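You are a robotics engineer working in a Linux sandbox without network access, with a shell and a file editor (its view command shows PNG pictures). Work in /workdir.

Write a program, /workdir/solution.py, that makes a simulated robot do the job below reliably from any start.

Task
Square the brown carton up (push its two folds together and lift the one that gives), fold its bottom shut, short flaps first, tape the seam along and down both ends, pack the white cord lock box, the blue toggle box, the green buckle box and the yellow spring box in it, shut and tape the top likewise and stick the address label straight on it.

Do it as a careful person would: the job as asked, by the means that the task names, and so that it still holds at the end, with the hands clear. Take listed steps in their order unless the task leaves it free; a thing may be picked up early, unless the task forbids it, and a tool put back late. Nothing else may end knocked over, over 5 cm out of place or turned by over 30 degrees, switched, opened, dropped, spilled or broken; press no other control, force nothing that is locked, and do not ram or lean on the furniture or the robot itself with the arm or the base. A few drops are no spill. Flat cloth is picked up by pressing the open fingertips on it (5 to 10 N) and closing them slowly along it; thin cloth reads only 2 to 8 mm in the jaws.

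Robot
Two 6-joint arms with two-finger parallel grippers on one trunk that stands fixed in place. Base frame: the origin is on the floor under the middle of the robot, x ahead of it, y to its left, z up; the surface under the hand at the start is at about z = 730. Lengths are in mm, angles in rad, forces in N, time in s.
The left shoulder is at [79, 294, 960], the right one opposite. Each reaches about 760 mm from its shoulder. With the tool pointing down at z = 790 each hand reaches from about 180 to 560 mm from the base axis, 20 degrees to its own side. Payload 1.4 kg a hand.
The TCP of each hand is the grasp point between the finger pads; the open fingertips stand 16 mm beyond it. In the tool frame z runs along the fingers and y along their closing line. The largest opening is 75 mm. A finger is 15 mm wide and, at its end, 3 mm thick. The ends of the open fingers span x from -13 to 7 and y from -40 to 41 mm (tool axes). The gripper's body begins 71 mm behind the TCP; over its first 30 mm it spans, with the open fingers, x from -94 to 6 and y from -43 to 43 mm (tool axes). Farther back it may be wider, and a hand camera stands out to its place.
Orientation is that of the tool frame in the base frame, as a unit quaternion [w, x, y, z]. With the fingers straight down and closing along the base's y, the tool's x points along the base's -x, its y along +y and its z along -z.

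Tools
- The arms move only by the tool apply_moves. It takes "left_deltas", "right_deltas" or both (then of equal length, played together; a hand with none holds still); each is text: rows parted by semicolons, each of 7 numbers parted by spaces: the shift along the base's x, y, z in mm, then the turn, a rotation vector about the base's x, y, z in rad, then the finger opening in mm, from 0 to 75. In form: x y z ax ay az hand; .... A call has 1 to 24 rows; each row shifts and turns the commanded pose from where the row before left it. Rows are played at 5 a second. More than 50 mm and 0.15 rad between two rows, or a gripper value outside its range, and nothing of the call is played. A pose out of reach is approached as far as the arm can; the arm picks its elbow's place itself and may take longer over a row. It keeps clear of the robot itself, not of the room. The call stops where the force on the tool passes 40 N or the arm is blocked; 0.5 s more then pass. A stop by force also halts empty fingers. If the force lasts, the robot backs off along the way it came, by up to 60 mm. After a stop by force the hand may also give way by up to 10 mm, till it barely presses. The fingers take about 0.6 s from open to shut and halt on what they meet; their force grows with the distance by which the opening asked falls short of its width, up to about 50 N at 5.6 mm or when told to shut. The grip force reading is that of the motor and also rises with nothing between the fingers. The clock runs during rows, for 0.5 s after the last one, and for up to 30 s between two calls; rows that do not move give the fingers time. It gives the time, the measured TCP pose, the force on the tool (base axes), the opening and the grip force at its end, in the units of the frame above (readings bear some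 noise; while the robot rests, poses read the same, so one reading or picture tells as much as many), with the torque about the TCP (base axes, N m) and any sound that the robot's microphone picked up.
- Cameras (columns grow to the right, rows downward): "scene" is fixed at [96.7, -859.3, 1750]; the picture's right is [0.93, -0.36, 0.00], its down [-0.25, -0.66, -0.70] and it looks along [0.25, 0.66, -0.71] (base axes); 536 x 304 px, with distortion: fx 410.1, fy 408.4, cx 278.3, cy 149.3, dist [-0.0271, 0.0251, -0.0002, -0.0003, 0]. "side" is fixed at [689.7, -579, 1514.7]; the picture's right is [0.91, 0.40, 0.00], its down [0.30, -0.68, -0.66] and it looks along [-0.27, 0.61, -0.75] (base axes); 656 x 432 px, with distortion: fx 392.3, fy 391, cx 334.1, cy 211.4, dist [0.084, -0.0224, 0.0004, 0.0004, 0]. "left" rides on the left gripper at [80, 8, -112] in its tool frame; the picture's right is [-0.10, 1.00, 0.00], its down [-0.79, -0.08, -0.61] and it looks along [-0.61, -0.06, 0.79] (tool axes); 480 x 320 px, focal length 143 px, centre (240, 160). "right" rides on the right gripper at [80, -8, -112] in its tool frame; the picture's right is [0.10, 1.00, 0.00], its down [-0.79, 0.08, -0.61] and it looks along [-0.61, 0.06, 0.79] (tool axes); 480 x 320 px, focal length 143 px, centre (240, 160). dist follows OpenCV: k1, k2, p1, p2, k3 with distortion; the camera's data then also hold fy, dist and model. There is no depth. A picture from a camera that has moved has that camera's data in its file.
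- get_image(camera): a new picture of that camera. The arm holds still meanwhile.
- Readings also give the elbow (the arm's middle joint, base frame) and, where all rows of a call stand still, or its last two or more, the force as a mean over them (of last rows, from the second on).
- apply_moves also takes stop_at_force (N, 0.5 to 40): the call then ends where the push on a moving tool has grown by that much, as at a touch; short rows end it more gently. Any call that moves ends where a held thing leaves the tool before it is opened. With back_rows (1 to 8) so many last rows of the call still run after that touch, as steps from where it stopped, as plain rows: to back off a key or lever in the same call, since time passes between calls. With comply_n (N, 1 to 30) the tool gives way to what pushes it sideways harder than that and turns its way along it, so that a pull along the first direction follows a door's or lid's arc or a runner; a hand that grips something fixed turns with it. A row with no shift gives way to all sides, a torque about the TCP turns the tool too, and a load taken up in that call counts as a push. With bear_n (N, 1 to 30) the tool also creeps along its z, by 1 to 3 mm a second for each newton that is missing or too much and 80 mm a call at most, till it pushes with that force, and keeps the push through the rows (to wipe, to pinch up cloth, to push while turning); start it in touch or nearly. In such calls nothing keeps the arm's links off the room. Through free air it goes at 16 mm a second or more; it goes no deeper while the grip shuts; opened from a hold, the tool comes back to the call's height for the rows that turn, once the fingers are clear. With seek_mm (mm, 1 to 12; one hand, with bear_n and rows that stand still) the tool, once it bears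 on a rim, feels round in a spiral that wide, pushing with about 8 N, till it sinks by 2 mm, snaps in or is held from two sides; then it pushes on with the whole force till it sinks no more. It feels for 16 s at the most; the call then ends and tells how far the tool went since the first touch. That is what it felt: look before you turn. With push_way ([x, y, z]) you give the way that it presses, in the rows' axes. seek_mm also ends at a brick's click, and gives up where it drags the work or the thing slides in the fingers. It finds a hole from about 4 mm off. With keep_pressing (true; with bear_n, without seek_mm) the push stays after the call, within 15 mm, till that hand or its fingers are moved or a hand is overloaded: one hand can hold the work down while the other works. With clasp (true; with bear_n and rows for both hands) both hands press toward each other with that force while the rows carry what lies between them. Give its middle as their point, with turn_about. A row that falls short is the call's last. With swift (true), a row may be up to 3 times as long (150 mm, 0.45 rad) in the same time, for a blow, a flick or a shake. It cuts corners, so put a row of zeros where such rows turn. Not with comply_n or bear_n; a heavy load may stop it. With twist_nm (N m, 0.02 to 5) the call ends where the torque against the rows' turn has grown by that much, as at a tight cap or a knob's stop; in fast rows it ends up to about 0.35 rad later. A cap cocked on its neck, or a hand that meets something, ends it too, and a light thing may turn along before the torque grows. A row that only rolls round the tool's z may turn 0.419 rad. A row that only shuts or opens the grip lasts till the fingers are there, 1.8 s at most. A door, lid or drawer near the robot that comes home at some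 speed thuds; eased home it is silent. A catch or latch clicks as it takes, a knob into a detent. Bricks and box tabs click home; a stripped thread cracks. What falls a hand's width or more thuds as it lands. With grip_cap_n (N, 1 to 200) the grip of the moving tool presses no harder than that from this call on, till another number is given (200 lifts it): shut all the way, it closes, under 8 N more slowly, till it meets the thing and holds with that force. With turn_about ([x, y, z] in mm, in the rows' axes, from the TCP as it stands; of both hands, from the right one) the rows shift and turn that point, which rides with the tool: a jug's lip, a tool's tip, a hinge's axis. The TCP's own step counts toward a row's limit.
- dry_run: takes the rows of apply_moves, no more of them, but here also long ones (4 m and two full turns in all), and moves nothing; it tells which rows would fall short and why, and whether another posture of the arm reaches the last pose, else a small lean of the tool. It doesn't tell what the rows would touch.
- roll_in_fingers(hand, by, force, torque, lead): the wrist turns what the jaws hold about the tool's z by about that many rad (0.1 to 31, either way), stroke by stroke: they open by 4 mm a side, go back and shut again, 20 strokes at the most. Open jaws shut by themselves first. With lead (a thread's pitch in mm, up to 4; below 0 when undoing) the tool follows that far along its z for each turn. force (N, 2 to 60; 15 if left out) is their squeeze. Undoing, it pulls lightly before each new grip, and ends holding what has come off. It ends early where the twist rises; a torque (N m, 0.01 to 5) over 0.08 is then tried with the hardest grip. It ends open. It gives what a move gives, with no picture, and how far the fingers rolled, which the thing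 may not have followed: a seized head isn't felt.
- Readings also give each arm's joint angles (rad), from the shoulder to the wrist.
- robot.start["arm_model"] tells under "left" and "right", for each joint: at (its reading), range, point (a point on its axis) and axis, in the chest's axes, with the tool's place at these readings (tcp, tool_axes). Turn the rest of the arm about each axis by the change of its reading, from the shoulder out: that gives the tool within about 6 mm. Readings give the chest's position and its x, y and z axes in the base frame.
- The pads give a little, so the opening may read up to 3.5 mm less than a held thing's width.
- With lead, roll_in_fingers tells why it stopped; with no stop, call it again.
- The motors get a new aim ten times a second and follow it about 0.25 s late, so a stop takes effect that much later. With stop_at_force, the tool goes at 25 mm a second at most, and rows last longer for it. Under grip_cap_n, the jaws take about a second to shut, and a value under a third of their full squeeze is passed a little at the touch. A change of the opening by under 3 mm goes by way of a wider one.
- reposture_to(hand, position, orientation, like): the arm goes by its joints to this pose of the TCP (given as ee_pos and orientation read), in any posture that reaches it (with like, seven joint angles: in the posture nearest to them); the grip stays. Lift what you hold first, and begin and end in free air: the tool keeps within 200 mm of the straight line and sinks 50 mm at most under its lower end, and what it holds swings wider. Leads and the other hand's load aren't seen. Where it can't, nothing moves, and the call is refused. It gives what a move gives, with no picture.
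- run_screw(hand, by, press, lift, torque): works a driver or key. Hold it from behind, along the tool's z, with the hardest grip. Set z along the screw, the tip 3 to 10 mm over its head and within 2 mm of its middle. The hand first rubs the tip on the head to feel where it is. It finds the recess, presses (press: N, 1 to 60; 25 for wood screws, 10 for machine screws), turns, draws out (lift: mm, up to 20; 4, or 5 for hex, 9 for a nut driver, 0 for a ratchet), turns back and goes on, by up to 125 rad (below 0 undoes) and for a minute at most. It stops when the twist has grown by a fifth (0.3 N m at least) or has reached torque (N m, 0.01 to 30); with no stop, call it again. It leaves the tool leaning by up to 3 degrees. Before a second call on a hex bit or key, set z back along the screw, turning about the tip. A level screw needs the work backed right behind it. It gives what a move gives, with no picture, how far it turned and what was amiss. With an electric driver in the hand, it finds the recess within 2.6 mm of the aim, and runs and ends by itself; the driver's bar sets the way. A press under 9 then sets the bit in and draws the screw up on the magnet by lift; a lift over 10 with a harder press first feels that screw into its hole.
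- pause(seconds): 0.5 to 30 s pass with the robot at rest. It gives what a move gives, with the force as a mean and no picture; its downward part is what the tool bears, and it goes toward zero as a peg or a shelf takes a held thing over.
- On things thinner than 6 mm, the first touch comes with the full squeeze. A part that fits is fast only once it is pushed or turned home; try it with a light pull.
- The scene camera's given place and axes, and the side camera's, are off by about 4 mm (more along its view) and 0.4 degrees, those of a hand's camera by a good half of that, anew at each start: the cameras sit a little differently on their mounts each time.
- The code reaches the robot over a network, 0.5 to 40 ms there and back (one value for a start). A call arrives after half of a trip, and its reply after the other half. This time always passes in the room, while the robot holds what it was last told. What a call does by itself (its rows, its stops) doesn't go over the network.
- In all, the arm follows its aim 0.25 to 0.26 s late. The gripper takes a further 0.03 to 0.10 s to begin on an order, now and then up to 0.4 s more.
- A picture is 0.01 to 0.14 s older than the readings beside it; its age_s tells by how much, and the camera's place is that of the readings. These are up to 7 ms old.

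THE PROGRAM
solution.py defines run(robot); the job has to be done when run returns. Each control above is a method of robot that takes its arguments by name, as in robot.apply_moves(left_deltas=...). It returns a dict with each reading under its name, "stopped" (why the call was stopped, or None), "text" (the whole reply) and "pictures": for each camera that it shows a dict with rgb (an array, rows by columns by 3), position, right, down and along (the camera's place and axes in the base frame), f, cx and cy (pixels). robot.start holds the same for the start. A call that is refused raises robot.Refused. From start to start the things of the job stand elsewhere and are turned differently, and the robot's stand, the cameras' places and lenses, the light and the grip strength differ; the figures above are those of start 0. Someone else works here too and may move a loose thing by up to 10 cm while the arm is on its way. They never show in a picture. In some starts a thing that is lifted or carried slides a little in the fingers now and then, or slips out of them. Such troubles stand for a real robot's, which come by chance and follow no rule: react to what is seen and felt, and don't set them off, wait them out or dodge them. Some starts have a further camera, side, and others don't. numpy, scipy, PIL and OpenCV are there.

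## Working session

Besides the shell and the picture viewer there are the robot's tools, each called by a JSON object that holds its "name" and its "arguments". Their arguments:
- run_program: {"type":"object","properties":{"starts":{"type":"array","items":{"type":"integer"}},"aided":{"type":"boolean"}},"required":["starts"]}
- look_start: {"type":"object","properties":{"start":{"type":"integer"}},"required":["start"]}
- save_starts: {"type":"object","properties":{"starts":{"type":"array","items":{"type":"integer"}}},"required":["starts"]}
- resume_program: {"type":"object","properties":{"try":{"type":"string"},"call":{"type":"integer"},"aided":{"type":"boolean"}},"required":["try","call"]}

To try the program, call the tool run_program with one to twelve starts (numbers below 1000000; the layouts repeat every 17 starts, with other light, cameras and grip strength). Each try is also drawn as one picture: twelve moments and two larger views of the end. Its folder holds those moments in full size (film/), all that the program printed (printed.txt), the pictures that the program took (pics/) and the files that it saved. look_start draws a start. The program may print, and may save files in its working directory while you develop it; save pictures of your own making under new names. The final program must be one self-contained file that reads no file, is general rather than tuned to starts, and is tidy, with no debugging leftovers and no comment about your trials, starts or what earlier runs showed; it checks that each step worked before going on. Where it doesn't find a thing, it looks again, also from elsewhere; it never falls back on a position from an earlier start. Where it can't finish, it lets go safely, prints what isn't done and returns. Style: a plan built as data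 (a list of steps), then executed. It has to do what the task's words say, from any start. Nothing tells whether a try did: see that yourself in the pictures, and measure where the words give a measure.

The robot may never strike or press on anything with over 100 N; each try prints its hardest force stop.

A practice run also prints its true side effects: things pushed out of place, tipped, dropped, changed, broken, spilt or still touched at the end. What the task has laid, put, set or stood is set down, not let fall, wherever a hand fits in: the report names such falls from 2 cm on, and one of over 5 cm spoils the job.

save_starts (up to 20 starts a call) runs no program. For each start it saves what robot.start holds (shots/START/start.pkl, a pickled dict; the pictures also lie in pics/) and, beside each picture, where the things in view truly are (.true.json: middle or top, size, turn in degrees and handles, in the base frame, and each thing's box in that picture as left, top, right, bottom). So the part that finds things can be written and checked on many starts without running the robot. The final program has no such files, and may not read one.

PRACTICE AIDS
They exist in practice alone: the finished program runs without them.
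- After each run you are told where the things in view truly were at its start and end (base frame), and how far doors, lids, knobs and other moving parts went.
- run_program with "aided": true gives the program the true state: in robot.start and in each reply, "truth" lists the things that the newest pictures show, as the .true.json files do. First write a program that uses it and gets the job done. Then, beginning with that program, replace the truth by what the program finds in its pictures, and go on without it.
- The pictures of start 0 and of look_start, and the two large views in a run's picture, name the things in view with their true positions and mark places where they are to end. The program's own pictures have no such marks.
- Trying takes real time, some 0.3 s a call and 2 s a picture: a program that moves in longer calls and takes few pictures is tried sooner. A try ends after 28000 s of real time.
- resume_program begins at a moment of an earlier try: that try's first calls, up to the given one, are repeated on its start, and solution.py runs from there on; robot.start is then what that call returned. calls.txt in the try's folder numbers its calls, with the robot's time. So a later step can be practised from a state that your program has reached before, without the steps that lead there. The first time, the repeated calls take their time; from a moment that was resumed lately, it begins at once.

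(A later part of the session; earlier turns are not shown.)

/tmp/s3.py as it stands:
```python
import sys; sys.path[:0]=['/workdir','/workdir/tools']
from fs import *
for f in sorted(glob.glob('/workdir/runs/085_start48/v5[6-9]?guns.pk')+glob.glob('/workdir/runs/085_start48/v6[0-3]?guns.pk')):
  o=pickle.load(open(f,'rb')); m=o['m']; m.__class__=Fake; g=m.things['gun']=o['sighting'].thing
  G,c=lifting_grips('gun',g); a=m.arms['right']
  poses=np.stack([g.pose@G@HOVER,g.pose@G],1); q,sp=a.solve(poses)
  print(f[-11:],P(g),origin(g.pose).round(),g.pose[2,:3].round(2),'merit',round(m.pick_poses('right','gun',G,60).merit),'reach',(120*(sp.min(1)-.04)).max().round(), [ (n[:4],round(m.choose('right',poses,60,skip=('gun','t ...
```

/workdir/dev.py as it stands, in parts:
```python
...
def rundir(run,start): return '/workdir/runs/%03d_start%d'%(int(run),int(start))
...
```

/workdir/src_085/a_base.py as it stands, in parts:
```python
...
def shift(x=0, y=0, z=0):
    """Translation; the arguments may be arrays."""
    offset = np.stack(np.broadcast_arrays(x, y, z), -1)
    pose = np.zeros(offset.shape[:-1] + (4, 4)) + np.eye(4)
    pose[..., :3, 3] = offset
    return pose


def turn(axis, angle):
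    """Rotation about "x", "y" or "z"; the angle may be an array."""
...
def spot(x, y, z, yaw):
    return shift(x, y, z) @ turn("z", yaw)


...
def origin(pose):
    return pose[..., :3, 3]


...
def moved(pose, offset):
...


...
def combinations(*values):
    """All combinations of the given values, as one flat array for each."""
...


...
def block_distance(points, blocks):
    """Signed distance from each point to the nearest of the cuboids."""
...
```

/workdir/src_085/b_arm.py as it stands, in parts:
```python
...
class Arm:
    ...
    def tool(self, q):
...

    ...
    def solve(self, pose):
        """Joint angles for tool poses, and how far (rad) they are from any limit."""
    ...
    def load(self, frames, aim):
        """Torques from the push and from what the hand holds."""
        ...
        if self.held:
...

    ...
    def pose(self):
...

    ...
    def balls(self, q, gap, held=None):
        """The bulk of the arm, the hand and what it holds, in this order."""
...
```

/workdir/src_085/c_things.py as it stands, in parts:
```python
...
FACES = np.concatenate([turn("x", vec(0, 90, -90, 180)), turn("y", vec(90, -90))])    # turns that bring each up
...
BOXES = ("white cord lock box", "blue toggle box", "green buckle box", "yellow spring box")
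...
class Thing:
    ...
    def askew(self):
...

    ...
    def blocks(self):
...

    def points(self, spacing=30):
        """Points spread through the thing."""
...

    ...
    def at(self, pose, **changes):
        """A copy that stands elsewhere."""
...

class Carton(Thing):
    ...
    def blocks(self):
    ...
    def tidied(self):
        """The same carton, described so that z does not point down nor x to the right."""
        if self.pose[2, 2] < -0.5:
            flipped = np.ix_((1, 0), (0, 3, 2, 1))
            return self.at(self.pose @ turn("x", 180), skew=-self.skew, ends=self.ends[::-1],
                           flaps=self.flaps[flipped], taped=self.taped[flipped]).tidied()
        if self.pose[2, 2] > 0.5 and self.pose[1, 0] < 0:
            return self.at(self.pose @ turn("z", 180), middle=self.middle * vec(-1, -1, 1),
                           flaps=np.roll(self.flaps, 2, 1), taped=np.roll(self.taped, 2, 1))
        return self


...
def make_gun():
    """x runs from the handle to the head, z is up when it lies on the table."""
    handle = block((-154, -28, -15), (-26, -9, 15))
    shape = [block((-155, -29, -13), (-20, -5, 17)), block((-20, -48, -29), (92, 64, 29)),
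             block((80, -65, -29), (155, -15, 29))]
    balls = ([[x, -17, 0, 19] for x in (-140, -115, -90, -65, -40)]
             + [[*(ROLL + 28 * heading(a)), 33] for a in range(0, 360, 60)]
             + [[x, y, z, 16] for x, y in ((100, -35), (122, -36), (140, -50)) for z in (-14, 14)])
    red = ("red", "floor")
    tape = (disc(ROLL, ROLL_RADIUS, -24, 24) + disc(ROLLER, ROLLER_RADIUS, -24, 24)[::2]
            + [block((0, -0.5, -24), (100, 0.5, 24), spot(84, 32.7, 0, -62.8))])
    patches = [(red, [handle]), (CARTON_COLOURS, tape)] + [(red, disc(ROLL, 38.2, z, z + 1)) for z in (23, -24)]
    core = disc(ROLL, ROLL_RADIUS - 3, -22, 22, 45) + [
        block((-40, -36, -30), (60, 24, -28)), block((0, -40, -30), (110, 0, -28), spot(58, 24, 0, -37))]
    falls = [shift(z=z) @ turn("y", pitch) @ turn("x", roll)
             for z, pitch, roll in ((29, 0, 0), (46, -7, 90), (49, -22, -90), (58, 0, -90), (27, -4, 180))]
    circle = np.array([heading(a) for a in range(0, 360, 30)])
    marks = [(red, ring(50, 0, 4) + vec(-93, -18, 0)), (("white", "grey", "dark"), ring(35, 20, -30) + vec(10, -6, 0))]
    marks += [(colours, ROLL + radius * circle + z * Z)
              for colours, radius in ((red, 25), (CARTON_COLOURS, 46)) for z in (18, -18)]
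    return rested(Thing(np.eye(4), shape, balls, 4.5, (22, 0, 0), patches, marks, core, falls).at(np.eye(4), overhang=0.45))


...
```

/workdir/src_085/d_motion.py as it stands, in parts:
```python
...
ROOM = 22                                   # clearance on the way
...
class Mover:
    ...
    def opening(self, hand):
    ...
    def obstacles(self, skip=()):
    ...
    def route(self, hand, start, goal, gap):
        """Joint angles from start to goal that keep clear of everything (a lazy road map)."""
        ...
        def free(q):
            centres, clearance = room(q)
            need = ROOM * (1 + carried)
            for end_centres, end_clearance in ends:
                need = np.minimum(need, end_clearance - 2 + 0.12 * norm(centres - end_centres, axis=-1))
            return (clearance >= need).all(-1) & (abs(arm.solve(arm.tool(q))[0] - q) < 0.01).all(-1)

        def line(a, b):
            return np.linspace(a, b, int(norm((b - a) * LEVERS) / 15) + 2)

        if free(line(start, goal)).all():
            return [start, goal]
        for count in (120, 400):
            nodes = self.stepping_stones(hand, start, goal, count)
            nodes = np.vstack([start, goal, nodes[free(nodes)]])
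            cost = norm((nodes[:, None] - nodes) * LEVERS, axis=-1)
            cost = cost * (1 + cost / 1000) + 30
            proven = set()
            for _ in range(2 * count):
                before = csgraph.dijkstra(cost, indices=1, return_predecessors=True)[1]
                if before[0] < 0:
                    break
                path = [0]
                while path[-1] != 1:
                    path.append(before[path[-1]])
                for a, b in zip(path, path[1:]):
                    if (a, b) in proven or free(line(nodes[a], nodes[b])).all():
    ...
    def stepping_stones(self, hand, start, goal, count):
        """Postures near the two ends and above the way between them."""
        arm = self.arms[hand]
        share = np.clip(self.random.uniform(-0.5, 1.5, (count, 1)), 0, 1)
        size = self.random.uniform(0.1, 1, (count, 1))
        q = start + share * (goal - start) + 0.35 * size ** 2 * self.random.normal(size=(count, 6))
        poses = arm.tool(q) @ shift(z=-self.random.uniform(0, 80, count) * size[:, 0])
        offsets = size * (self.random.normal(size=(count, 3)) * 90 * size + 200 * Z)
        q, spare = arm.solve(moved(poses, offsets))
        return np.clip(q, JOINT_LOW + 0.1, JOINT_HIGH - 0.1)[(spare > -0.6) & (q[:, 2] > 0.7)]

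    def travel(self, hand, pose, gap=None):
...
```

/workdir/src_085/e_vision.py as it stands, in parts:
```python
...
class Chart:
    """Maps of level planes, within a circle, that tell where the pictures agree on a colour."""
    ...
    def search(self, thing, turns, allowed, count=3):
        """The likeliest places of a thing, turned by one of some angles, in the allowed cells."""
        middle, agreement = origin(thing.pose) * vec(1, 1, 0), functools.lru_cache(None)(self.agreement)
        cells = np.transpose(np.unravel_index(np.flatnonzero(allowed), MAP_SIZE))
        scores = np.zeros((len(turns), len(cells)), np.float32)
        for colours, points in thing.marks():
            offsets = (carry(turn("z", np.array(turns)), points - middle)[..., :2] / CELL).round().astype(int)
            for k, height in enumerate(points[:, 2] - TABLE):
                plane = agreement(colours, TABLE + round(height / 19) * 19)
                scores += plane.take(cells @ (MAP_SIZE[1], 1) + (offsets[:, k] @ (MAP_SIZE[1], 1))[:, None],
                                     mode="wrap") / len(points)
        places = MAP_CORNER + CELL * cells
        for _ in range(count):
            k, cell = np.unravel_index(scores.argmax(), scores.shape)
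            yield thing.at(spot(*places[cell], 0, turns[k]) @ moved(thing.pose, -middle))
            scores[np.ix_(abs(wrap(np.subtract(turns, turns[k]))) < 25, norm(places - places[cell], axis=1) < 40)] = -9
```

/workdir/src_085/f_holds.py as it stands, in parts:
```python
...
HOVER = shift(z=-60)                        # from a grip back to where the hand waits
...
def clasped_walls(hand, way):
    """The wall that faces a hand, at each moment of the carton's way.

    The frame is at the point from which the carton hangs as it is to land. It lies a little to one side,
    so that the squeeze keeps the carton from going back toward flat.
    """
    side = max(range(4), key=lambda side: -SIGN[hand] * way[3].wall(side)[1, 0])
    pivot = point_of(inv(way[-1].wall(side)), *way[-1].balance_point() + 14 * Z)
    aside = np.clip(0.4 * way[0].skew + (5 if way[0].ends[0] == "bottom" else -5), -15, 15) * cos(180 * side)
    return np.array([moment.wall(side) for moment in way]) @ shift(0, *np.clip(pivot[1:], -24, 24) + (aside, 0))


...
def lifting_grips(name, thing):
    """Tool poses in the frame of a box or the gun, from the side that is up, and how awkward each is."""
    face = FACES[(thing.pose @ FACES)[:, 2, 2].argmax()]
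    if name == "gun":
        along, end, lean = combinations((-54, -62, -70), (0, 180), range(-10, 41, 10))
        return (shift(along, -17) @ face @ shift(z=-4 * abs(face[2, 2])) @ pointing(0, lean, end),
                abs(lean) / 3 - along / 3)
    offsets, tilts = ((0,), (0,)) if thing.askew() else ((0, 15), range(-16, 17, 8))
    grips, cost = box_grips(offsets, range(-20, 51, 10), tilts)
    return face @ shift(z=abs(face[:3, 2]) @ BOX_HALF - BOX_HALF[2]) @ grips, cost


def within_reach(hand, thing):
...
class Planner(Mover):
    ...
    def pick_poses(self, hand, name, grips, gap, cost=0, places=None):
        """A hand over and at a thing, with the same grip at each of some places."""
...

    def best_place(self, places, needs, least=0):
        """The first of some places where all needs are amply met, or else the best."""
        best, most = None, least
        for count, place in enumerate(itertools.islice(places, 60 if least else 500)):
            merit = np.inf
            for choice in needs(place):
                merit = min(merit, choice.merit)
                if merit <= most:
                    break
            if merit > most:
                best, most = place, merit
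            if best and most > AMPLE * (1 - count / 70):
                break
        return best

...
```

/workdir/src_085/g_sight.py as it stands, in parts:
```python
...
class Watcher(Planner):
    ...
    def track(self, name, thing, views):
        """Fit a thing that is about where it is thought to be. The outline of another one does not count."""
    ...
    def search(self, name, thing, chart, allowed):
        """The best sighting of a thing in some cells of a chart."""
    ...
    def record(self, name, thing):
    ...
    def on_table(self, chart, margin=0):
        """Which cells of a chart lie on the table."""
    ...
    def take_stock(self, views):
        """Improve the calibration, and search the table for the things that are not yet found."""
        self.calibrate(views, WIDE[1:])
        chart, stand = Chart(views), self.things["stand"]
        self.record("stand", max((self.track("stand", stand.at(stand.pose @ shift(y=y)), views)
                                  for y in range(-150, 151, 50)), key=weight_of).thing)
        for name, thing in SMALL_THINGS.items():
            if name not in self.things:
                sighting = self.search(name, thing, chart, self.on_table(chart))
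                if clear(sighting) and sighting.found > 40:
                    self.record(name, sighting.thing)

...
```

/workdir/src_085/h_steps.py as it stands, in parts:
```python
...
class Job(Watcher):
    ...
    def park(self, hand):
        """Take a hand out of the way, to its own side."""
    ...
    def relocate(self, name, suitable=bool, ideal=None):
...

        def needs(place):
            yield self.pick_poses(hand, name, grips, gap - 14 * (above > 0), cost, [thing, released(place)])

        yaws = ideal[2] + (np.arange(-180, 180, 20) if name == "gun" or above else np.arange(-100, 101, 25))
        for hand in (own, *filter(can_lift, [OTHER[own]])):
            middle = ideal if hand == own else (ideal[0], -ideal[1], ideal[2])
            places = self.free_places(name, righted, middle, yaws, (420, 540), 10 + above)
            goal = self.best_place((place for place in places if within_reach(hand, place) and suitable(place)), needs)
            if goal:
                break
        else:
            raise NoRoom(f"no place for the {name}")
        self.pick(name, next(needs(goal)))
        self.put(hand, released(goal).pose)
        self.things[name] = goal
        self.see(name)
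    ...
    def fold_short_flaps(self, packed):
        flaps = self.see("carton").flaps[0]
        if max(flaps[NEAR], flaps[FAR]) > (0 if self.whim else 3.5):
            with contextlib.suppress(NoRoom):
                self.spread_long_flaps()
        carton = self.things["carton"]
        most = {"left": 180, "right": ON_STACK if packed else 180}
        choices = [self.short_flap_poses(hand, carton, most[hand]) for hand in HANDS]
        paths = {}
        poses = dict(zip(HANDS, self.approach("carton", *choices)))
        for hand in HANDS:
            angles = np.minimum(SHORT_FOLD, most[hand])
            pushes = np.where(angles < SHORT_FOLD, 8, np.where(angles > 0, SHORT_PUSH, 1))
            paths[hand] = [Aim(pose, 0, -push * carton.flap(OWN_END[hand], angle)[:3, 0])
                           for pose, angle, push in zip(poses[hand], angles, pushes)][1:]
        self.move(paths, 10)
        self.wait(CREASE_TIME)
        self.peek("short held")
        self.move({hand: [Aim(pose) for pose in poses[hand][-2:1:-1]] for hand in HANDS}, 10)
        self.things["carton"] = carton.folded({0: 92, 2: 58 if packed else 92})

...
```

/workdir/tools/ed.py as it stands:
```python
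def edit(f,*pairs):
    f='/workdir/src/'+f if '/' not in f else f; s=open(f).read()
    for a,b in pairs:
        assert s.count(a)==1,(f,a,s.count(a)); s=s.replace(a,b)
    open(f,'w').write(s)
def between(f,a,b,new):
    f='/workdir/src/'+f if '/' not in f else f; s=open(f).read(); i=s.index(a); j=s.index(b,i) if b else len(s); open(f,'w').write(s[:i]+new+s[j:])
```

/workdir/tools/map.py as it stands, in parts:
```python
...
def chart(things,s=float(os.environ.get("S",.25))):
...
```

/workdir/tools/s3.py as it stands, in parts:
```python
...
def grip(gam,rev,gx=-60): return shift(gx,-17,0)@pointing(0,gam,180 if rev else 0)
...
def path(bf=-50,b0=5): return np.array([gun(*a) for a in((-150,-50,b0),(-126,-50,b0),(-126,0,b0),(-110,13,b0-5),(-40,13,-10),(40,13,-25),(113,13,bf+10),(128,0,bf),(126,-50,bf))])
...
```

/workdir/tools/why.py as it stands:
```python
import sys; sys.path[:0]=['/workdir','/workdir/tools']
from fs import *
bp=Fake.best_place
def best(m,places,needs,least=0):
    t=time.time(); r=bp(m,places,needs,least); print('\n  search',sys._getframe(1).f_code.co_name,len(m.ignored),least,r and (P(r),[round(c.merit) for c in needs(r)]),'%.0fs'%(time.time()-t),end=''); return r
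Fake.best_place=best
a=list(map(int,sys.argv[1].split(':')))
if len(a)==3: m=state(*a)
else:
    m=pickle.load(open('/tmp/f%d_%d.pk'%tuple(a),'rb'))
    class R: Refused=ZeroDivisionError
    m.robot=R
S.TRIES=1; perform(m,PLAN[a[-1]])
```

```bash
cd /workdir; tools/lh 85 49 40 125 'opening\|hooked' | cut -c1-130 | head -34; tools/lh 85 49 600 1346 'opening\|hooked\| cc \| in \|packed' | cut -c1-110 | head -130
```

```text
== 1 open the flat carton #43 82s
#43 sc 137/1 lrs 269,-203/44 sk-88 lies err [-3 1 0] 0.6 sk-88
#43 see white 44/1 lrs 450,41/8 err [-3 5 0] 0.4
#50 confirm white 62/0 lrs 450,38/9 err [-3 2 0] 0.9
#57 put white 470,-555/-0
#57 TROUBLE open the flat carton: no free way for the right arm
#61 put white 450,38/9
#73 sc 118/1 lrs 270,-203/44 sk-88 lies err [-3 1 0] 0.3 sk-88
#73 see white 57/1 lrs 448,42/8 err [-3 4 0] 0.5
#79 confirm white 65/0 lrs 448,41/9 err [-3 3 0] 1.2
#86 put white 470,-555/-0
#86 TROUBLE open the flat carton: no free way for the right arm
#90 put white 448,41/9
 !! 98 right hand out of reach, approached as far as the arm can: row 5 (row 5: the arm would meet the robot's body; short by 6.0 
#103 sc 120/3 lrs 270,-202/44 sk-88 lies err [-2 2 0] 0.4 sk-88
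#103 see white 70/0 lrs 445,44/8 err [-3 4 0] 0.2
#109 confirm white 68/0 lrs 444,42/9 err [-4 2 0] 1.0
#116 put white 470,-555/0
#601 tape [2 2 2 2 2 2 2 2 1 2]
== 11 lay the carton on its side #601 1090s
#602 sc 149/19 lrs 477,-51/129 sk-2 err [-2 4 0] 0.6 sk-2 fl[98 90 96 90]
#602 clasp 395,-20/80 [30, 28]
#608 cc 134/8 lrs 476,-52/128 sk-2 err [-3 3 0] -0.0 sk-2 fl[98 90 96 90]
#615 sc 140/10 lrs 396,-21/79 sk-2 err [-2 2 0] -0.4 sk-2 fl[98 90 96 90]
#615 see gun 78/14 ls 240,-216/113 err [-6 0 0] 0.3
#621 confirm gun 123/23 lrs 239,-214/113 err [-7 2 0] -0.1
#628 put gun 180,-435/55
#628 TROUBLE lay the carton on its side: no free way for the right arm
#632 put gun 239,-214/113
#643 sc 125/3 lrs 396,-21/80 sk-2 err [-2 3 0] 0.3 sk-2 fl[98 nan 96 nan]
#643 clasp 455,-20/100 [30, 30]
#649 cc 135/5 lrs 395,-21/79 sk-2 err [-3 2 0] -0.4 sk-2 fl[nan 90 96 90]
#656 sc 150/3 lrs 458,-21/100 sk-2 err [-2 3 0] -0.2 sk-2 fl[nan 90 96 90]
#656 see gun 64/2 s 237,-212/113
#661 confirm gun 94/15 rs 236,-213/112 err [-7 1 0] 0.1
#668 put gun 180,-435/55
#668 TROUBLE lay the carton on its side: no free way for the right arm
#672 put gun 236,-213/112
#683 sc 192/8 lrs 458,-22/100 sk-2 err [-2 2 0] 0.1 sk-2 fl[nan 90 96 nan]
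#683 clasp 425,-110/80 [30, 30]
#690 cc 143/3 lrs 458,-21/100 sk-2 err [-2 3 0] -0.0 sk-2 fl[nan 90 96 90]
#697 sc 140/3 lrs 426,-109/79 sk-2 err [-1 2 0] -0.2 sk-2 fl[nan 90 96 90]
#697 see gun 78/6 ls 233,-207/111 err [-5 2 0] -0.0
#703 confirm gun 107/4 lrs 232,-208/111 err [-6 1 0] -0.0
#710 put gun 150,-525/75
#710 TROUBLE lay the carton on its side: no free way for the right arm
#714 put gun 232,-208/111
#725 sc 164/13 lrs 426,-109/79 sk-2 err [-1 2 0] 0.3 sk-2 fl[nan 90 96 90]
#725 see green 57/10 lrs 443,146/24 err [-4 4 0] 0.6
#730 confirm green 69/7 lrs 442,147/24 err [-5 5 0] 0.6
#737 put green 530,105/-50
#746 see green 58/0 lrs 532,101/-50 err [-2 4 0] 0.1
#746 see blue 48/0 lrs 544,217/-40 err [-2 6 0] 0.3
#746 see gun 80/11 lrs 230,-207/111
#751 confirm gun 104/23 lrs 229,-206/110 err [-7 2 0] 0.3
#758 put gun 150,-480/75
#768 see gun 97/3 lrs 168,-509/67 err [-4 2 0] -0.1
#768 clasp 395,-65/100 [30, 30]
#775 cc 134/9 lrs 426,-109/79 sk-2 err [-2 2 0] -0.2 sk-2 fl[98 90 96 90]
#782 sc 158/7 lrs 396,-67/101 sk-2 err [-2 3 0] -0.1 sk-2 fl[98 90 96 90]
#782 clasp 365,-20/90 [14, 30]
#788 cc 154/3 lrs 396,-68/101 sk-2 err [-1 2 0] -0.1 sk-2 fl[nan 90 96 90]
#795 sc 171/6 lrs 370,-21/89 sk-2 lies err [-4 3 0] 0.3 sk2
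== 12 stand the carton top up #795 1432s
#795 clasp 345,-30/80 [17, 13]
#802 cc 159/2 lrs 371,-21/89 sk-1 lies err [-3 3 0] 0.1 sk2
#809 sc 114/47 lrs 348,-30/80 sk1 err [-5 4 0] 0.6 sk2
== 13 pack box 1 of 4 #809 1462s
#809 see white 24/0 ls 473,-559/0 err [1 -2 0] 1.0
#809 drag white cord lock box 547,-451/0 [-222]
#809 drag white cord lock box 547,-451/0 [-222]
#809 see blue 8/1 lrs 543,218/-41 err [-3 7 0] -1.4
#814 confirm blue 65/3 lrs 543,215/-40 err [-3 4 0] 0.2
#821 put blue 443,192/-25
 !! 825 stopped in row 1 (left hand): the force on the tool passed its limit at 40 N (the readings are from af
 !! 825 stop left trail 12mm 1deg F[0 0 3] push [0 0 0]
#825 TROUBLE pack box 1 of 4: the arm stopped (stopped in row 1 (left hand): the force on the tool passed its 
#836 sc 114/16 lrs 348,-32/80 sk3 [7 2 0 1] err [-4 2 0] 0.9 sk2
#836 see white 37/7 lrs 473,-558/0 err [1 -1 0] 0.6
#836 drag white cord lock box 547,-451/0 [-222]
#836 drag white cord lock box 547,-451/0 [-223]
#836 see blue 49/0 lrs 438,193/-28 err [-5 4 0] -0.6
#842 confirm blue 59/0 lrs 439,194/-27 err [-4 5 0] 0.2
#856 held left 21/8 lrs 326,-77/-6 err [-4 5 3] 1.1 tilt 26
#861 cc 108/5 lrs 347,-33/81 sk4 [-3 4 3 1] err [-5 1 0] 1.3 sk2
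#863 in L[-5 -1 5][-1 0 2] R[5 0 -1][-1 1 0]
#869 packed blue 16/0 lrs 324,-84/-15 err [-4 3 -1] -1.9
== 14 pack box 2 of 4 #869 1574s
#869 sc 127/3 lrs 347,-33/80 sk4 [-4 3 2 0] err [-5 1 0] 0.8 sk2
#869 clasp 375,-30/110 [30, 23]
#876 cc 201/20 lrs 348,-32/80 sk4 [-2 1 -2 -4] err [-4 2 0] 0.6 sk2
#883 sc 194/15 lrs 377,-30/108 sk3 err [-4 1 0] 0.2 sk2
#883 see white 24/0 ls 473,-559/0 err [1 -2 0] 1.0
#883 drag white cord lock box 547,-451/0 [-222]
#883 drag white cord lock box 547,-451/0 [-222]
#883 see green 3/0 lrs 533,101/-50 err [-1 4 0] 0.1
#887 see green 53/0 lrls 530,102/-50 err [-4 5 0] 0.4
#892 confirm green 58/0 lrs 531,102/-50 err [-3 5 0] 0.0
#899 put green 470,195/25
#908 see green 58/0 lrs 469,194/24 err [-3 6 0] 0.4
#913 confirm green 61/0 lrs 468,194/25 err [-4 6 0] 0.5
#926 held left 18/9 ls 363,-17/18 err [-2 4 -1] -0.1 tilt 26
#930 held left 17/9 ls 363,-17/17 err [-2 4 -1] -0.6 tilt 26
#934 held left 16/7 ls 362,-18/17 err [-3 3 0] -0.8 tilt 26
#939 cc 158/38 lrs 378,-29/109 sk3 err [-4 2 0] 1.1 sk2
#941 in L[-3 -1 3][0 0 1] R[8 -1 -1][0 0 0]
#947 packed green 15/3 lrs 358,-21/15 err [-9 3 6] -0.2
== 15 pack box 3 of 4 #947 1700s
#947 sc 184/20 lrs 378,-29/108 sk3 err [-4 2 0] 0.8 sk2
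#947 see white 24/0 s 473,-559/0 err [1 -2 0] 1.0
#947 drag white cord lock box 547,-451/0 [-222]
#947 drag white cord lock box 547,-451/0 [-222]
#947 see yellow 5/0 lrs 640,68/-95 err [-4 3 0] -1.6
#951 see yellow 49/1 lrls 641,70/-93 err [-3 5 0] -0.3
#951 drag yellow spring box 544,156/-93 [17]
#956 confirm yellow 57/0 lrs 642,70/-93 err [-2 5 0] 0.2
#964 see yellow 8/32 lrs 556,124/-72 err [-47 51 -7] 23.6 tilt 90
#969 see yellow 48/39 lrls 620,71/-84 err [17 -2 -7] 11.7 tilt 90
#974 see yellow 91/86 lrlrs 608,77/-96 err [5 4 -7] -0.3 tilt 90
#978 see yellow 102/85 rlrls 609,76/-97 err [6 3 -7] -1.3 tilt 90
#982 see yellow 140/92 lrlrs 609,77/-96 err [6 4 -7] -0.3 tilt 90
#982 TROUBLE pack box 3 of 4: no box can be taken
#992 sc 176/6 lrs 379,-30/108 sk3 [-1 -1 8 0] err [-3 1 0] 0.3 sk2
#992 clasp 435,15/116 [29, 30]
#998 cc 141/7 lrs 378,-27/108 sk3 err [-3 4 0] 0.5 sk2
#1005 sc 154/8 lrs 435,16/116 sk3 [-3 0 -1 3] err [-4 3 0] 0.1 sk2
#1005 clasp 375,15/80 [30, 27]
#1011 cc 110/3 lrs 436,16/116 sk1 [-5 -1 -3 3] err [-3 3 0] 0.1 sk2
#1018 sc 135/10 lrs 379,13/84 sk2 [-4 0 -3 3] err [-4 2 0] 0.0 sk2
#1018 see white 24/0 ls 473,-559/0 err [1 -2 0] 1.0
#1018 drag white cord lock box 546,-451/0 [-223]
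#1018 drag white cord lock box 546,-451/0 [-222]
#1024 confirm white 31/5 lrs 473,-559/0 err [1 -2 0] 0.5
#1031 put white 290,-195/100
#1041 see white 55/0 lrs 295,-201/101 err [-3 2 0] 1.0
#1050 confirm white 64/0 lrs 295,-203/100 err [-3 0 0] -0.3
#1064 held left 12/16 lrs 367,-45/179 err [0 4 -1] 0.1 tilt 27
#1069 held left 11/17 lrs 368,-46/179 err [1 3 1] 0.1 tilt 27
#1074 held left 12/16 lrs 368,-46/179 err [1 3 1] 0.1 tilt 27
#1079 cc 70/13 lrs 379,11/84 sk3 [-5 3 3 2] err [-3 1 0] 0.8 sk2
#1080 in L[-2 -2 -1][0 0 1] R[6 1 0][0 -2 0]
#1086 packed white 7/0 lrs 370,-43/163 err [-3 9 1] -10.4
== 16 pack box 4 of 4 #1086 1972s
#1086 sc 89/6 lrs 379,12/84 sk2 [-4 3 3 0] err [-3 1 0] 0.3 sk2
#1086 clasp 375,15/100 [30, 30]
#1093 cc 139/8 lrs 378,13/83 sk2 [-3 0 -2 0] err [-4 2 0] -0.2 sk2
#1100 sc 142/9 lrs 375,16/99 sk2 [-5 0 -2 0] err [-3 2 0] -0.1 sk2
#1100 see yellow 14/2 lrs 613,71/-99 err [10 -2 -7] -3.0 tilt 90
```

View /workdir/runs/085_start49/film.png

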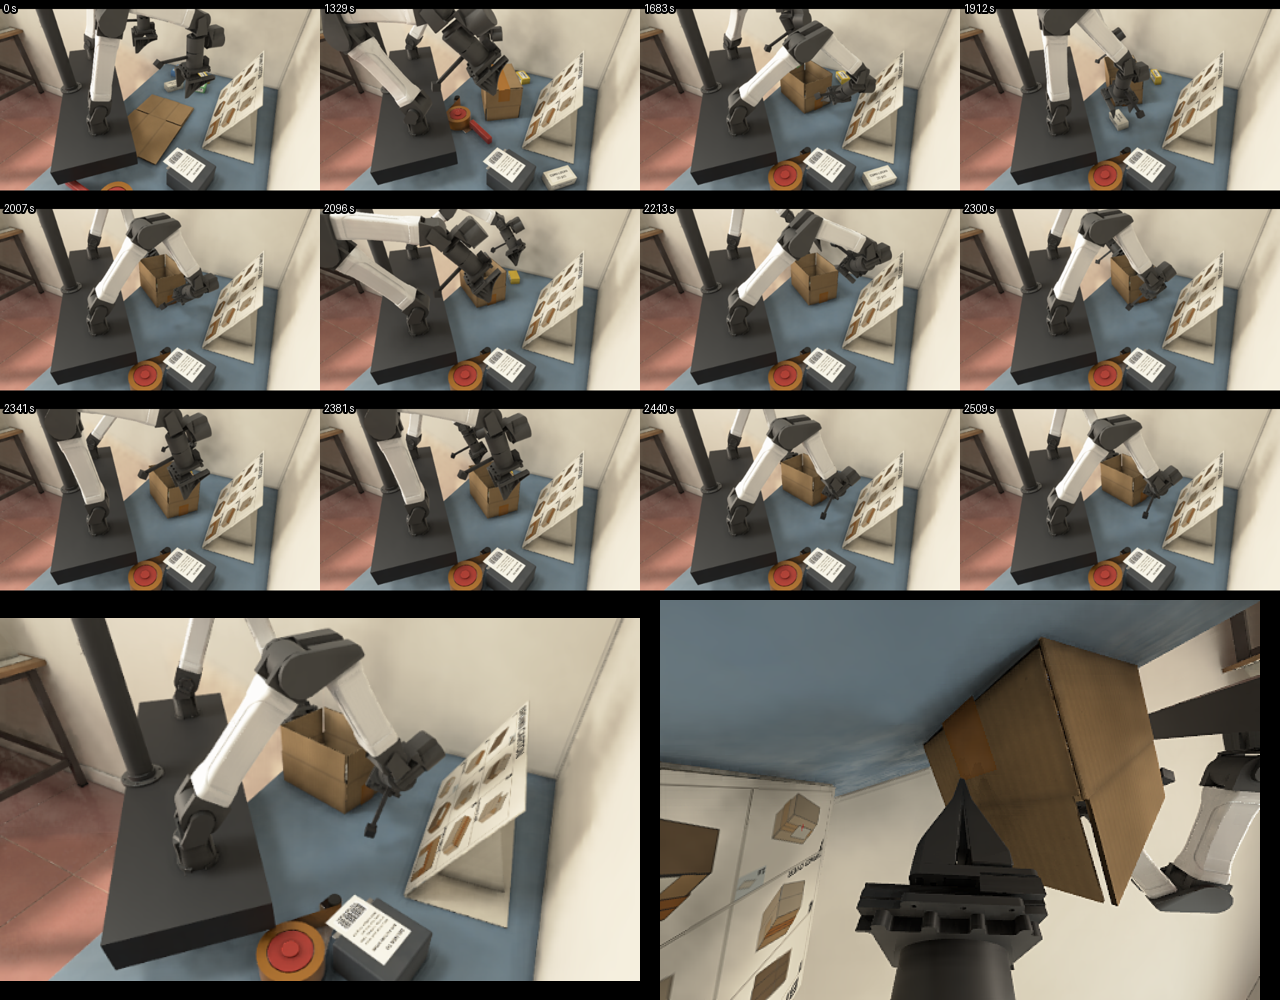

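```bash
cd /workdir; export OMP_NUM_THREADS=1; cat > /tmp/e.py <<'EOF'
import sys; sys.path.insert(0,'/workdir/tools')
from ed import *
edit('c_things.py',
 ('''        if self.pose[2, 2] < -0.5:
            flipped''','''        if self.skew < -85 and self.pose[1, 0] < 0:
            return self.at(self.pose @ turn("y", 180))
        if self.pose[2, 2] < -0.5:
            flipped'''),
 ("(58, 0, -90), (27, -4, 180))]","(58, 0, -90), (87, 48, -90), (27, -4, 180))]"))
edit('g_sight.py',
 ('''        chart, stand = Chart(views), self.things["stand"]
        self.record("stand", max((self.track("stand", stand.at(stand.pose @ shift(y=y)), views)
                                  for y in range(-150, 151, 50)), key=weight_of).thing)
''','''        chart, stand, carton = Chart(views), self.things["stand"], self.things["carton"]
        for name, places in (("stand", [stand.at(stand.pose @ shift(y=y)) for y in range(-150, 151, 50)]),
                             ("carton", [carton, *chart.search(carton, range(0, 180, 6), self.on_table(chart), 2)])):
            self.record(name, max((self.track(name, place, views) for place in places), key=weight_of).thing)
'''))
edit('f_holds.py',
 ('np.clip(0.4 * way[0].skew + (5 if way[0].ends[0] == "bottom" else -5), -15, 15)','np.clip(0.8 * way[0].skew + (2.5 if way[0].ends[0] == "bottom" else -2.5), -15, 15)'),
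 ('''    face = FACES[(thing.pose @ FACES)[:, 2, 2].argmax()]
    if name == "gun":
        along, end, lean = combinations((-54, -62, -70), (0, 180), range(-10, 41, 10))
''','''    face = FACES[(thing.pose @ FACES)[:4 if name == "gun" else 6, 2, 2].argmax()]
    if name == "gun":
        along, end, lean = combinations((-54, -62, -70), (0, 180), range(-40 if thing.askew() else -10, 41, 10))
'''))
edit('h_steps.py',
 ("> (0 if self.whim else 3.5):","> (0 if self.whim and packed else 3.5):"))
EOF
python /tmp/e.py; sed -i 's/m.__class__=Fake; g=/m.__class__=Fake; g=/' /tmp/s3.py; python /tmp/s3.py | cut -c1-170 | sed -n '2p;6,7p;9p'
cat > /tmp/s4.py <<'EOF'
import sys; sys.path[:0]=['/workdir','/workdir/tools']
from fs import *
def lstate(r,s,f):
    o=pickle.load(open('%s/v%s.pk'%(rundir(r,s),f),'rb')); m=o['m']; m.__class__=Fake
    class R: Refused=ZeroDivisionError
    m.robot=R; return m
if __name__=='__main__':
 for s,f,n,goal in ((49,'050whic',BOXES[0],(470,-555,0)),(49,'621gunc','gun',(180,-435,55)),(49,'703gunc','gun',(150,-525,75))):
  m=lstate(85,s,f); t=m.things.pop(n); a=m.arms['right']; grip=a.aim.pose@inv(HOVER)
  a.held=t.at(inv(grip)@t.pose,name=n,rest=t.pose); m.reply['right_finger_gap']=50 if n!='gun' else 22
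  st=moved(grip,45*Z-25*grip[:3,2]); tool=spot(*goal[:2],t.pose[2,3],goal[2])@inv(a.held.pose); en=moved(tool,45*Z-15*tool[:3,2])
  q0,q1=a.solve(st)[0],a.solve(en)[0]; np.set_printoptions(precision=2); print(q0,q1,'left',origin(m.arms['left'].pose()).round())
  for k in range(3):
    t0=time.time()
    try: r=len(m.route('right',q0,q1,m.opening('right')))
    except NoWay: r='none'
    print(r,round(time.time()-t0,1),end=' ')
  m.park('left')
  for k in range(2):
    t0=time.time()
    try: r=len(m.route('right',q0,q1,m.opening('right')))
    except NoWay: r='none'
    print('parked',r,round(time.time()-t0,1),end=' ')
  print()
EOF
timeout 200 python /tmp/s4.py
```

```text
v567guns.pk 668,-232/-145 [ 669. -232.  795.] [-0.1 -1.  -0. ] merit -116 reach -16.0 [('cart', -116), ('feed', -116), ('tabl', -116)] near -116
v594guns.pk 622,-266/-144 [ 623. -266.  810.] [-0.7 -0.7 -0. ] merit 30 reach 73.0 [('cart', 30), ('feed', 30), ('tabl', 30)] near 30
v607guns.pk 493,-261/-137 [ 494. -262.  816.] [-0.8 -0.7 -0. ] merit 28 reach 94.0 [('cart', 30), ('feed', 30), ('tabl', 30)] near 30
v628guns.pk 493,-262/-138 [ 494. -262.  812.] [-0.7 -0.7 -0. ] merit 27 reach 92.0 [('cart', 30), ('feed', 30), ('tabl', 30)] near 30
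[0.75 0.88 1.2  0.78 1.77 0.58] [-0.6   0.76  1.44  0.65  1.39 -0.57] left [279. 320. 979.]
none 8.0 5 0.9 none 7.6 parked none 8.8 parked none 8.4 
[-0.26  0.38  2.19  0.8   1.3   0.88] [-1.42  0.43  2.16  0.81  1.34  0.74] left [407. 127. 864.]
none 2.2 none 2.7 none 2.9 parked none 2.7 parked none 2.6 
[-0.04  0.11  2.41  0.63  1.58  1.17] [-1.32  0.48  1.92  0.73  1.58  0.51] left [431.  40. 856.]
none 3.0 none 2.8 none 3.1 parked none 2.8 parked none 3.1 
```

```bash
cd /workdir; export OMP_NUM_THREADS=1; cat > /tmp/e.py <<'EOF'
import sys; sys.path.insert(0,'/workdir/tools')
from ed import *
edit('d_motion.py',
 ('''            need = ROOM * (1 + carried)
''','''            need = ample * ROOM * (1 + carried)
'''),
 ("end_clearance - 2 + 0.12 * norm(","end_clearance - 2 + 0.12 * ample * norm("),
 ('''        if free(line(start, goal)).all():
            return [start, goal]
        for count in (120, 400):
''','''        for count, ample in ((120, 1), (250, 0.8), (400, 0.55)):
            if free(line(start, goal)).all():
                return [start, goal]
'''),
 ("for _ in range(2 * count):","for _ in range(count):"),
 ('''        """Postures near the two ends and above the way between them."""''',
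  '''        """Postures near the two ends and above the way between them, some with the whole arm raised."""'''),
 ('''        q, spare = arm.solve(moved(poses, offsets))
''','''        q, spare = arm.solve(moved(poses, offsets))
        q[::3, 1:3] -= size[::3] * self.random.uniform(0, 0.5, q[::3, 1:3].shape)
'''))
EOF
python /tmp/e.py; timeout 200 python /tmp/s4.py
```

```text
[0.75 0.88 1.2  0.78 1.77 0.58] [-0.6   0.76  1.44  0.65  1.39 -0.57] left [279. 320. 979.]
none 5.5 none 5.9 none 6.4 parked none 6.6 parked none 6.2 
[-0.26  0.38  2.19  0.8   1.3   0.88] [-1.42  0.43  2.16  0.81  1.34  0.74] left [407. 127. 864.]
none 6.1 none 5.8 none 5.9 parked none 5.9 parked none 5.9 
[-0.04  0.11  2.41  0.63  1.58  1.17] [-1.32  0.48  1.92  0.73  1.58  0.51] left [431.  40. 856.]
7 5.0 7 3.1 5 4.7 parked 6 3.9 parked 8 4.7 
```

```bash
cd /workdir; export OMP_NUM_THREADS=1; cat > /tmp/s5.py <<'EOF'
import sys; sys.path[:0]=['/workdir','/workdir/tools','/tmp']
from s4 import *
for s,f,n,goal in ((49,'050whic',BOXES[0],(470,-555,0)),(49,'621gunc','gun',(180,-435,55))):
  m=lstate(85,s,f); t=m.things.pop(n); a=m.arms['right']; grip=a.aim.pose@inv(HOVER)
  a.held=t.at(inv(grip)@t.pose,name=n,rest=t.pose); gap=50 if n!='gun' else 22
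  st=moved(grip,45*Z-25*grip[:3,2]); tool=spot(*goal[:2],t.pose[2,3],goal[2])@inv(a.held.pose); en=moved(tool,45*Z-15*tool[:3,2])
  for e in (st,en):
    for dz in (0,30,60,100,150):
      q,sp=a.solve(moved(e,dz*Z)); b=a.balls(q,gap,a.held); o={k:(block_distance(b[:,:3],x)-b[:,3]) for k,x in [('body',ROBOT_BODY)]+[(k[:4],v.blocks()) for k,v in m.things.items()]}
      print(dz,round(sp,2),[(k,round(v.min()),int(v.argmin())) for k,v in o.items() if v.min()<45 and v.argmin()],len(a.balls(q,gap)))
    print()
EOF
python /tmp/s5.py
```

```text
[[ 0. -1.  0.]
 [ 0.  0.  1.]
 [-1. -0.  0.]]
bf -50 gam 0 az 90Traceback (most recent call last):
  File "/tmp/s5.py", line 2, in <module>
    from s4 import *
  File "/workdir/tools/s4.py", line 20, in <module>
    q,m=joint_angles('right',T); cl,B=clear('right',q,22,[]); GB=carry_balls(G,GUNB); cg=(block_distance(GB[...,:3],BODY[:2])-GB[...,3]).min(-1)
        ^^^^^^^^^^^^
NameError: name 'joint_angles' is not defined
```

```bash
cd /workdir; export OMP_NUM_THREADS=1; cp /tmp/s4.py tools/ls_.py; sed -i 's/from s4 import/from ls_ import/' /tmp/s5.py; python /tmp/s5.py
```

```text
0 0.26 [] 58
30 0.22 [] 58
60 0.17 [] 58
100 0.1 [] 58
150 -0.02 [] 58

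0 0.42 [('room', 24, 14), ('stan', 24, 31), ('feed', 24, 59)] 58
30 0.38 [('room', 24, 14), ('stan', 22, 31), ('feed', 35, 59)] 58
60 0.33 [('room', 24, 14), ('stan', 22, 31)] 58
100 0.25 [('room', 24, 14), ('stan', 25, 31)] 58
150 0.14 [('room', 24, 14)] 58

0 0.65 [('body', -21, 64), ('cart', 45, 69), ('labe', 44, 30)] 58
30 0.53 [('body', -21, 64), ('cart', 45, 69)] 58
60 0.41 [('body', -21, 64), ('cart', 45, 69)] 58
100 0.25 [('body', 3, 64)] 58
150 0.05 [] 58

0 0.64 [('body', -31, 64), ('labe', 14, 67), ('feed', 36, 67)] 58
30 0.52 [('body', -52, 65), ('labe', 29, 67)] 58
60 0.4 [('body', -48, 65)] 58
100 0.25 [('body', -8, 64)] 58
150 0.05 [] 58
```

```bash
cd /workdir; export OMP_NUM_THREADS=1; cat > /tmp/e.py <<'EOF'
import sys; sys.path.insert(0,'/workdir/tools')
from ed import *
edit('d_motion.py',
 ('some with the whole arm raised."""','some with the arm drawn in."""'),
 ('''        q[::3, 1:3] -= size[::3] * self.random.uniform(0, 0.5, q[::3, 1:3].shape)
''','''        q[::2, 1:3] += self.random.uniform(0, 0.9, size[::2].shape) * vec(-1, 1)
'''))
edit('h_steps.py',
 ('''        def needs(place):
            yield self.pick_poses(hand, name, grips,''','''        def will_do(place):
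            return within_reach(hand, place) and self.headroom(name, place) > 12 and suitable(place)

        def needs(place):
            yield self.pick_poses(hand, name, grips,'''),
 ("self.best_place((place for place in places if within_reach(hand, place) and suitable(place)), needs)","self.best_place(filter(will_do, places), needs)"))
edit('f_holds.py',
 ('''    def best_place(''','''    def headroom(self, name, thing):
        """What a thing has to spare (mm) as it is lifted straight up."""
        return block_distance(thing.points() + vec(60, 120)[:, None, None] * Z, self.obstacles((name,))).min()

    def best_place('''))
EOF
python /tmp/e.py; timeout 60 python tools/ls_.py | head -2; (timeout 250 python -u tools/fs.py 85:66:1:16 > /tmp/a66.txt 2>&1 &); timeout 250 python -u tools/fs.py 85:49:1:16; sleep 5; cat /tmp/a66.txt
```

```text
[0.75 0.88 1.2  0.78 1.77 0.58] [-0.6   0.76  1.44  0.65  1.39 -0.57] left [279. 320. 979.]
none 6.8 7 0.8 5 0.5 parked 5 0.5 parked 6 0.8 
85:49:1:16: [1] whi>469,-555/0open the flat carton: no free way for the right arm
 whi>469,-555/0open the flat carton: no free way for the right arm
FAILED 1
 cpu 32
85:66:1:16: [1] whi>470,-555/0 blu>559,195/-25 gre>590,-30/0 drag-car>390,-45/90 [2] [3] >370,-10/100 [4] [5] [6] [7] drag-gun>78,-630/-48 drag-gun>194,-689/-48
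```

```bash
cd /workdir; export OMP_NUM_THREADS=1; cat > /tmp/e.py <<'EOF'
import sys; sys.path.insert(0,'/workdir/tools')
from ed import *
edit('d_motion.py',
 ('''        q, spare = arm.solve(moved(poses, offsets))
        q[::2, 1:3] += self.random.uniform(0, 0.9, size[::2].shape) * vec(-1, 1)
''','''        raised = [moved(arm.tool(end), height * Z) for end in (start, goal) for height in range(40, 200, 10)]
        q, spare = arm.solve(np.concatenate([moved(poses, offsets), raised]))
        q[::2, 1:3] += np.outer(self.random.uniform(0, 0.9, len(q[::2])), (-1, 1))
'''))
EOF
python /tmp/e.py; timeout 60 python tools/ls_.py | head -2; cat /tmp/a66.txt; echo; timeout 100 python tools/why.py 85:66:7 2>&1 | cut -c1-200 | head -30
```

```text
85:66:1:16: [1] whi>470,-555/0 blu>559,195/-25 gre>590,-30/0 drag-car>390,-45/90 [2] [3] >370,-10/100 [4] [5] [6] [7] drag-gun>78,-630/-48 drag-gun>194,-689/-48lay the tape gun ready: no place for the gun
 >440,60/135 gun>329,-210/75 [8] >400,75/131 [9] gun>179,-615/115 drag-gre>545,-53/0 (merit -8) drag-gre>545,-53/0 (merit -8) >370,-44/40 >380,-45/-52 [10] gun>60,-570/155 [11] >425,-20/90 >395,-20/90 [12] >375,-30/100 [13] drag-whi>543,-447/0 (merit -218) drag-whi>543,-447/0 (merit -218) blu>500,195/-25 [14] drag-whi>543,-447/0 (merit -218) drag-whi>543,-447/0 (merit -218)
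 drag-gun>78,-630/-48 drag-gun>194,-689/-48
  search relocate 0 0 None 11s
  search relocate 0 0 None 9slay the tape gun ready: no place for the gun
```

```bash
cd /workdir; export OMP_NUM_THREADS=1; sed -i "s/for s,f,n,goal in ((49,'050whic',BOXES\[0\],(470,-555,0)),.*/for s,f,n,goal in ((49,'050whic',BOXES[0],(470,-555,0)),(49,'079whic',BOXES[0],(470,-555,0))):/" tools/ls_.py; timeout 60 python -u tools/ls_.py; sed -n 5,40p tools/map.py; python tools/map.py 15_1 15_7 15_8 15_13; cat /tmp/a66.txt | tail -1 | cut -c380-
```

```text
[0.75 0.88 1.2  0.78 1.77 0.58] [-0.6   0.76  1.44  0.65  1.39 -0.57] left [279. 320. 979.]
none 5.9 none 6.9 none 6.8 parked none 6.9 parked none 6.6 
[0.76 0.87 1.21 0.78 1.77 0.58] [-0.6   0.76  1.44  0.65  1.39 -0.57] left [282. 321. 979.]
none 6.6 none 6.8 none 6.8 COL={'white':(255,255,255),'blue':(60,90,255),'green':(0,200,0),'yellow':(240,220,0),'gun':(255,0,0),'carton':(200,140,60),'label':(255,255,255),'feeder':(90,90,90),'stand':(200,200,200),'table':(120,150,170)}
def chart(things,s=float(os.environ.get("S",.25))):
    W,H=1500,1000; im=np.full((int(H*s),int(W*s),3),30,np.uint8)
    px=lambda p:np.c_[(W/2-p[:,1])*s,(H/2-(p[:,0]-420))*s].astype(np.int32)
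    for n,t in sorted(things.items(),key=lambda x:x[0]!='table'):
        if n=='room': continue
        for pose,half in t.blocks()+(ROBOT_BODY[:1] if n=='feeder' else []):
            c=carry(pose,np.transpose(combinations(*[(-1,1)]*3))*half)
            cv2.polylines(im,[cv2.convexHull(px(c))],True,COL.get(n.split()[0],(255,0,255)),1)
    for h in HANDS:
        for r in(2,500): cv2.circle(im,tuple(map(int,px(origin(ARM_BASE[h])[None])[0])),max(2,int(r*s)),(0,90,0),1)
    return im
if __name__=='__main__':
    ims=[]
    for a in sys.argv[1:]:
        if '_' in a: m=pickle.load(open('/tmp/f%s.pk'%a,'rb'))
        else: m=make(int(a)); m.survey()
        ims.append(chart(m.things))
    mont(ims,'/workdir/v/m.png',min(len(ims),int(1.01/float(os.environ.get('S',.25)))),1.0,sys.argv[1:])
```

View /workdir/v/m.png

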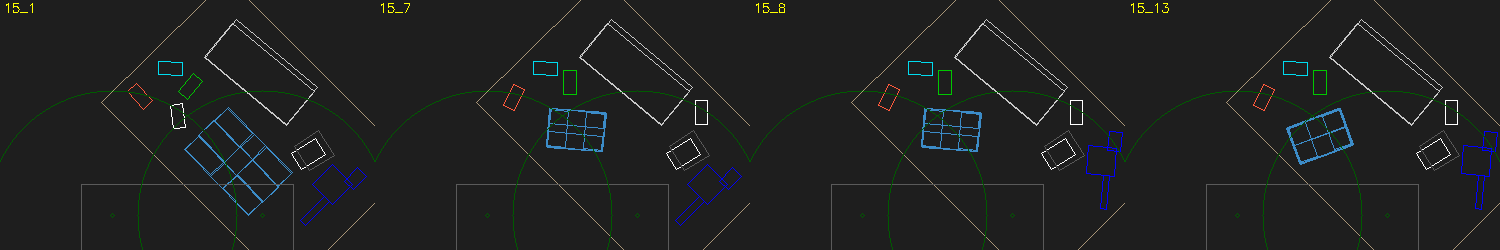

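```bash
cd /workdir; export OMP_NUM_THREADS=1; pkill -f tools/fs.py; cat > /tmp/s5.py <<'EOF'
import sys; sys.path[:0]=['/workdir','/workdir/tools']
from ls_ import *
for s,f,n,goal in ((49,'050whic',BOXES[0],(470,-555,0)),):
  m=lstate(85,s,f); t=m.things.pop(n); a=m.arms['right']; grip=a.aim.pose@inv(HOVER)
  a.held=t.at(inv(grip)@t.pose,name=n,rest=t.pose); gap=50 if n!='gun' else 22
  st=moved(grip,45*Z-25*grip[:3,2]); tool=spot(*goal[:2],t.pose[2,3],goal[2])@inv(a.held.pose); en=moved(tool,45*Z-15*tool[:3,2])
  q0,q1=a.solve(st)[0],a.solve(moved(en,130*Z))[0]; r=vec(0,-.6,.6,0,0,0)
  for q in np.vstack([np.linspace(q0,q0+r,3),np.linspace(q0+r,q1+r,6),np.linspace(q1+r,q1,5)]):
      b=a.balls(q,gap,a.held); o={k:(block_distance(b[:,:3],x)-b[:,3]) for k,x in [('body',ROBOT_BODY)]+[(k[:4],v.blocks()) for k,v in m.things.items()]}
      print(origin(a.tool(q)).round(),[(k,round(v.min()),int(v.argmin())) for k,v in o.items() if v.min()<45 and v.argmin()])
  import core
  D=core.csgraph.dijkstra; cnt=[0]
  class G:
    def dijkstra(c,**k):
      r=D(c,**k); cnt[0]+=1
      if cnt[0]%60==0:
        p=[0]
        while p[-1]!=1 and p[-1]>=0: p.append(r[1][p[-1]])
        print(len(c),len(p),(c==0).sum()//2,(c[0]==0).sum(),(c[1]==0).sum())
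      return r
  core.csgraph=G
  try: m.route('right',q0,a.solve(en)[0],50)
  except NoWay: print('none',cnt)
EOF
python /tmp/s5.py
```

```text
[420.  37. 829.] []
[377.  -4. 881.] []
[324. -53. 913.] []
[324. -53. 913.] []
[ 368. -137.  932.] []
[ 389. -227.  951.] []
[ 387. -317.  969.] []
[ 364. -401.  987.] []
[ 322. -474. 1005.] []
[ 322. -474. 1005.] []
[ 354. -496. 1000.] []
[ 386. -517.  988.] []
[ 416. -537.  971.] []
[ 443. -555.  949.] [('room', 24, 14), ('stan', 36, 31)]
98 5 62 4 18
98 4 128 7 24
172 3 59 2 15
172 4 121 6 23
172 3 181 8 26
172 4 242 10 33
269 4 49 0 19
269 4 109 0 22
269 4 169 1 29
269 4 232 1 37
269 4 293 1 41
269 5 354 1 45
none [770]
```

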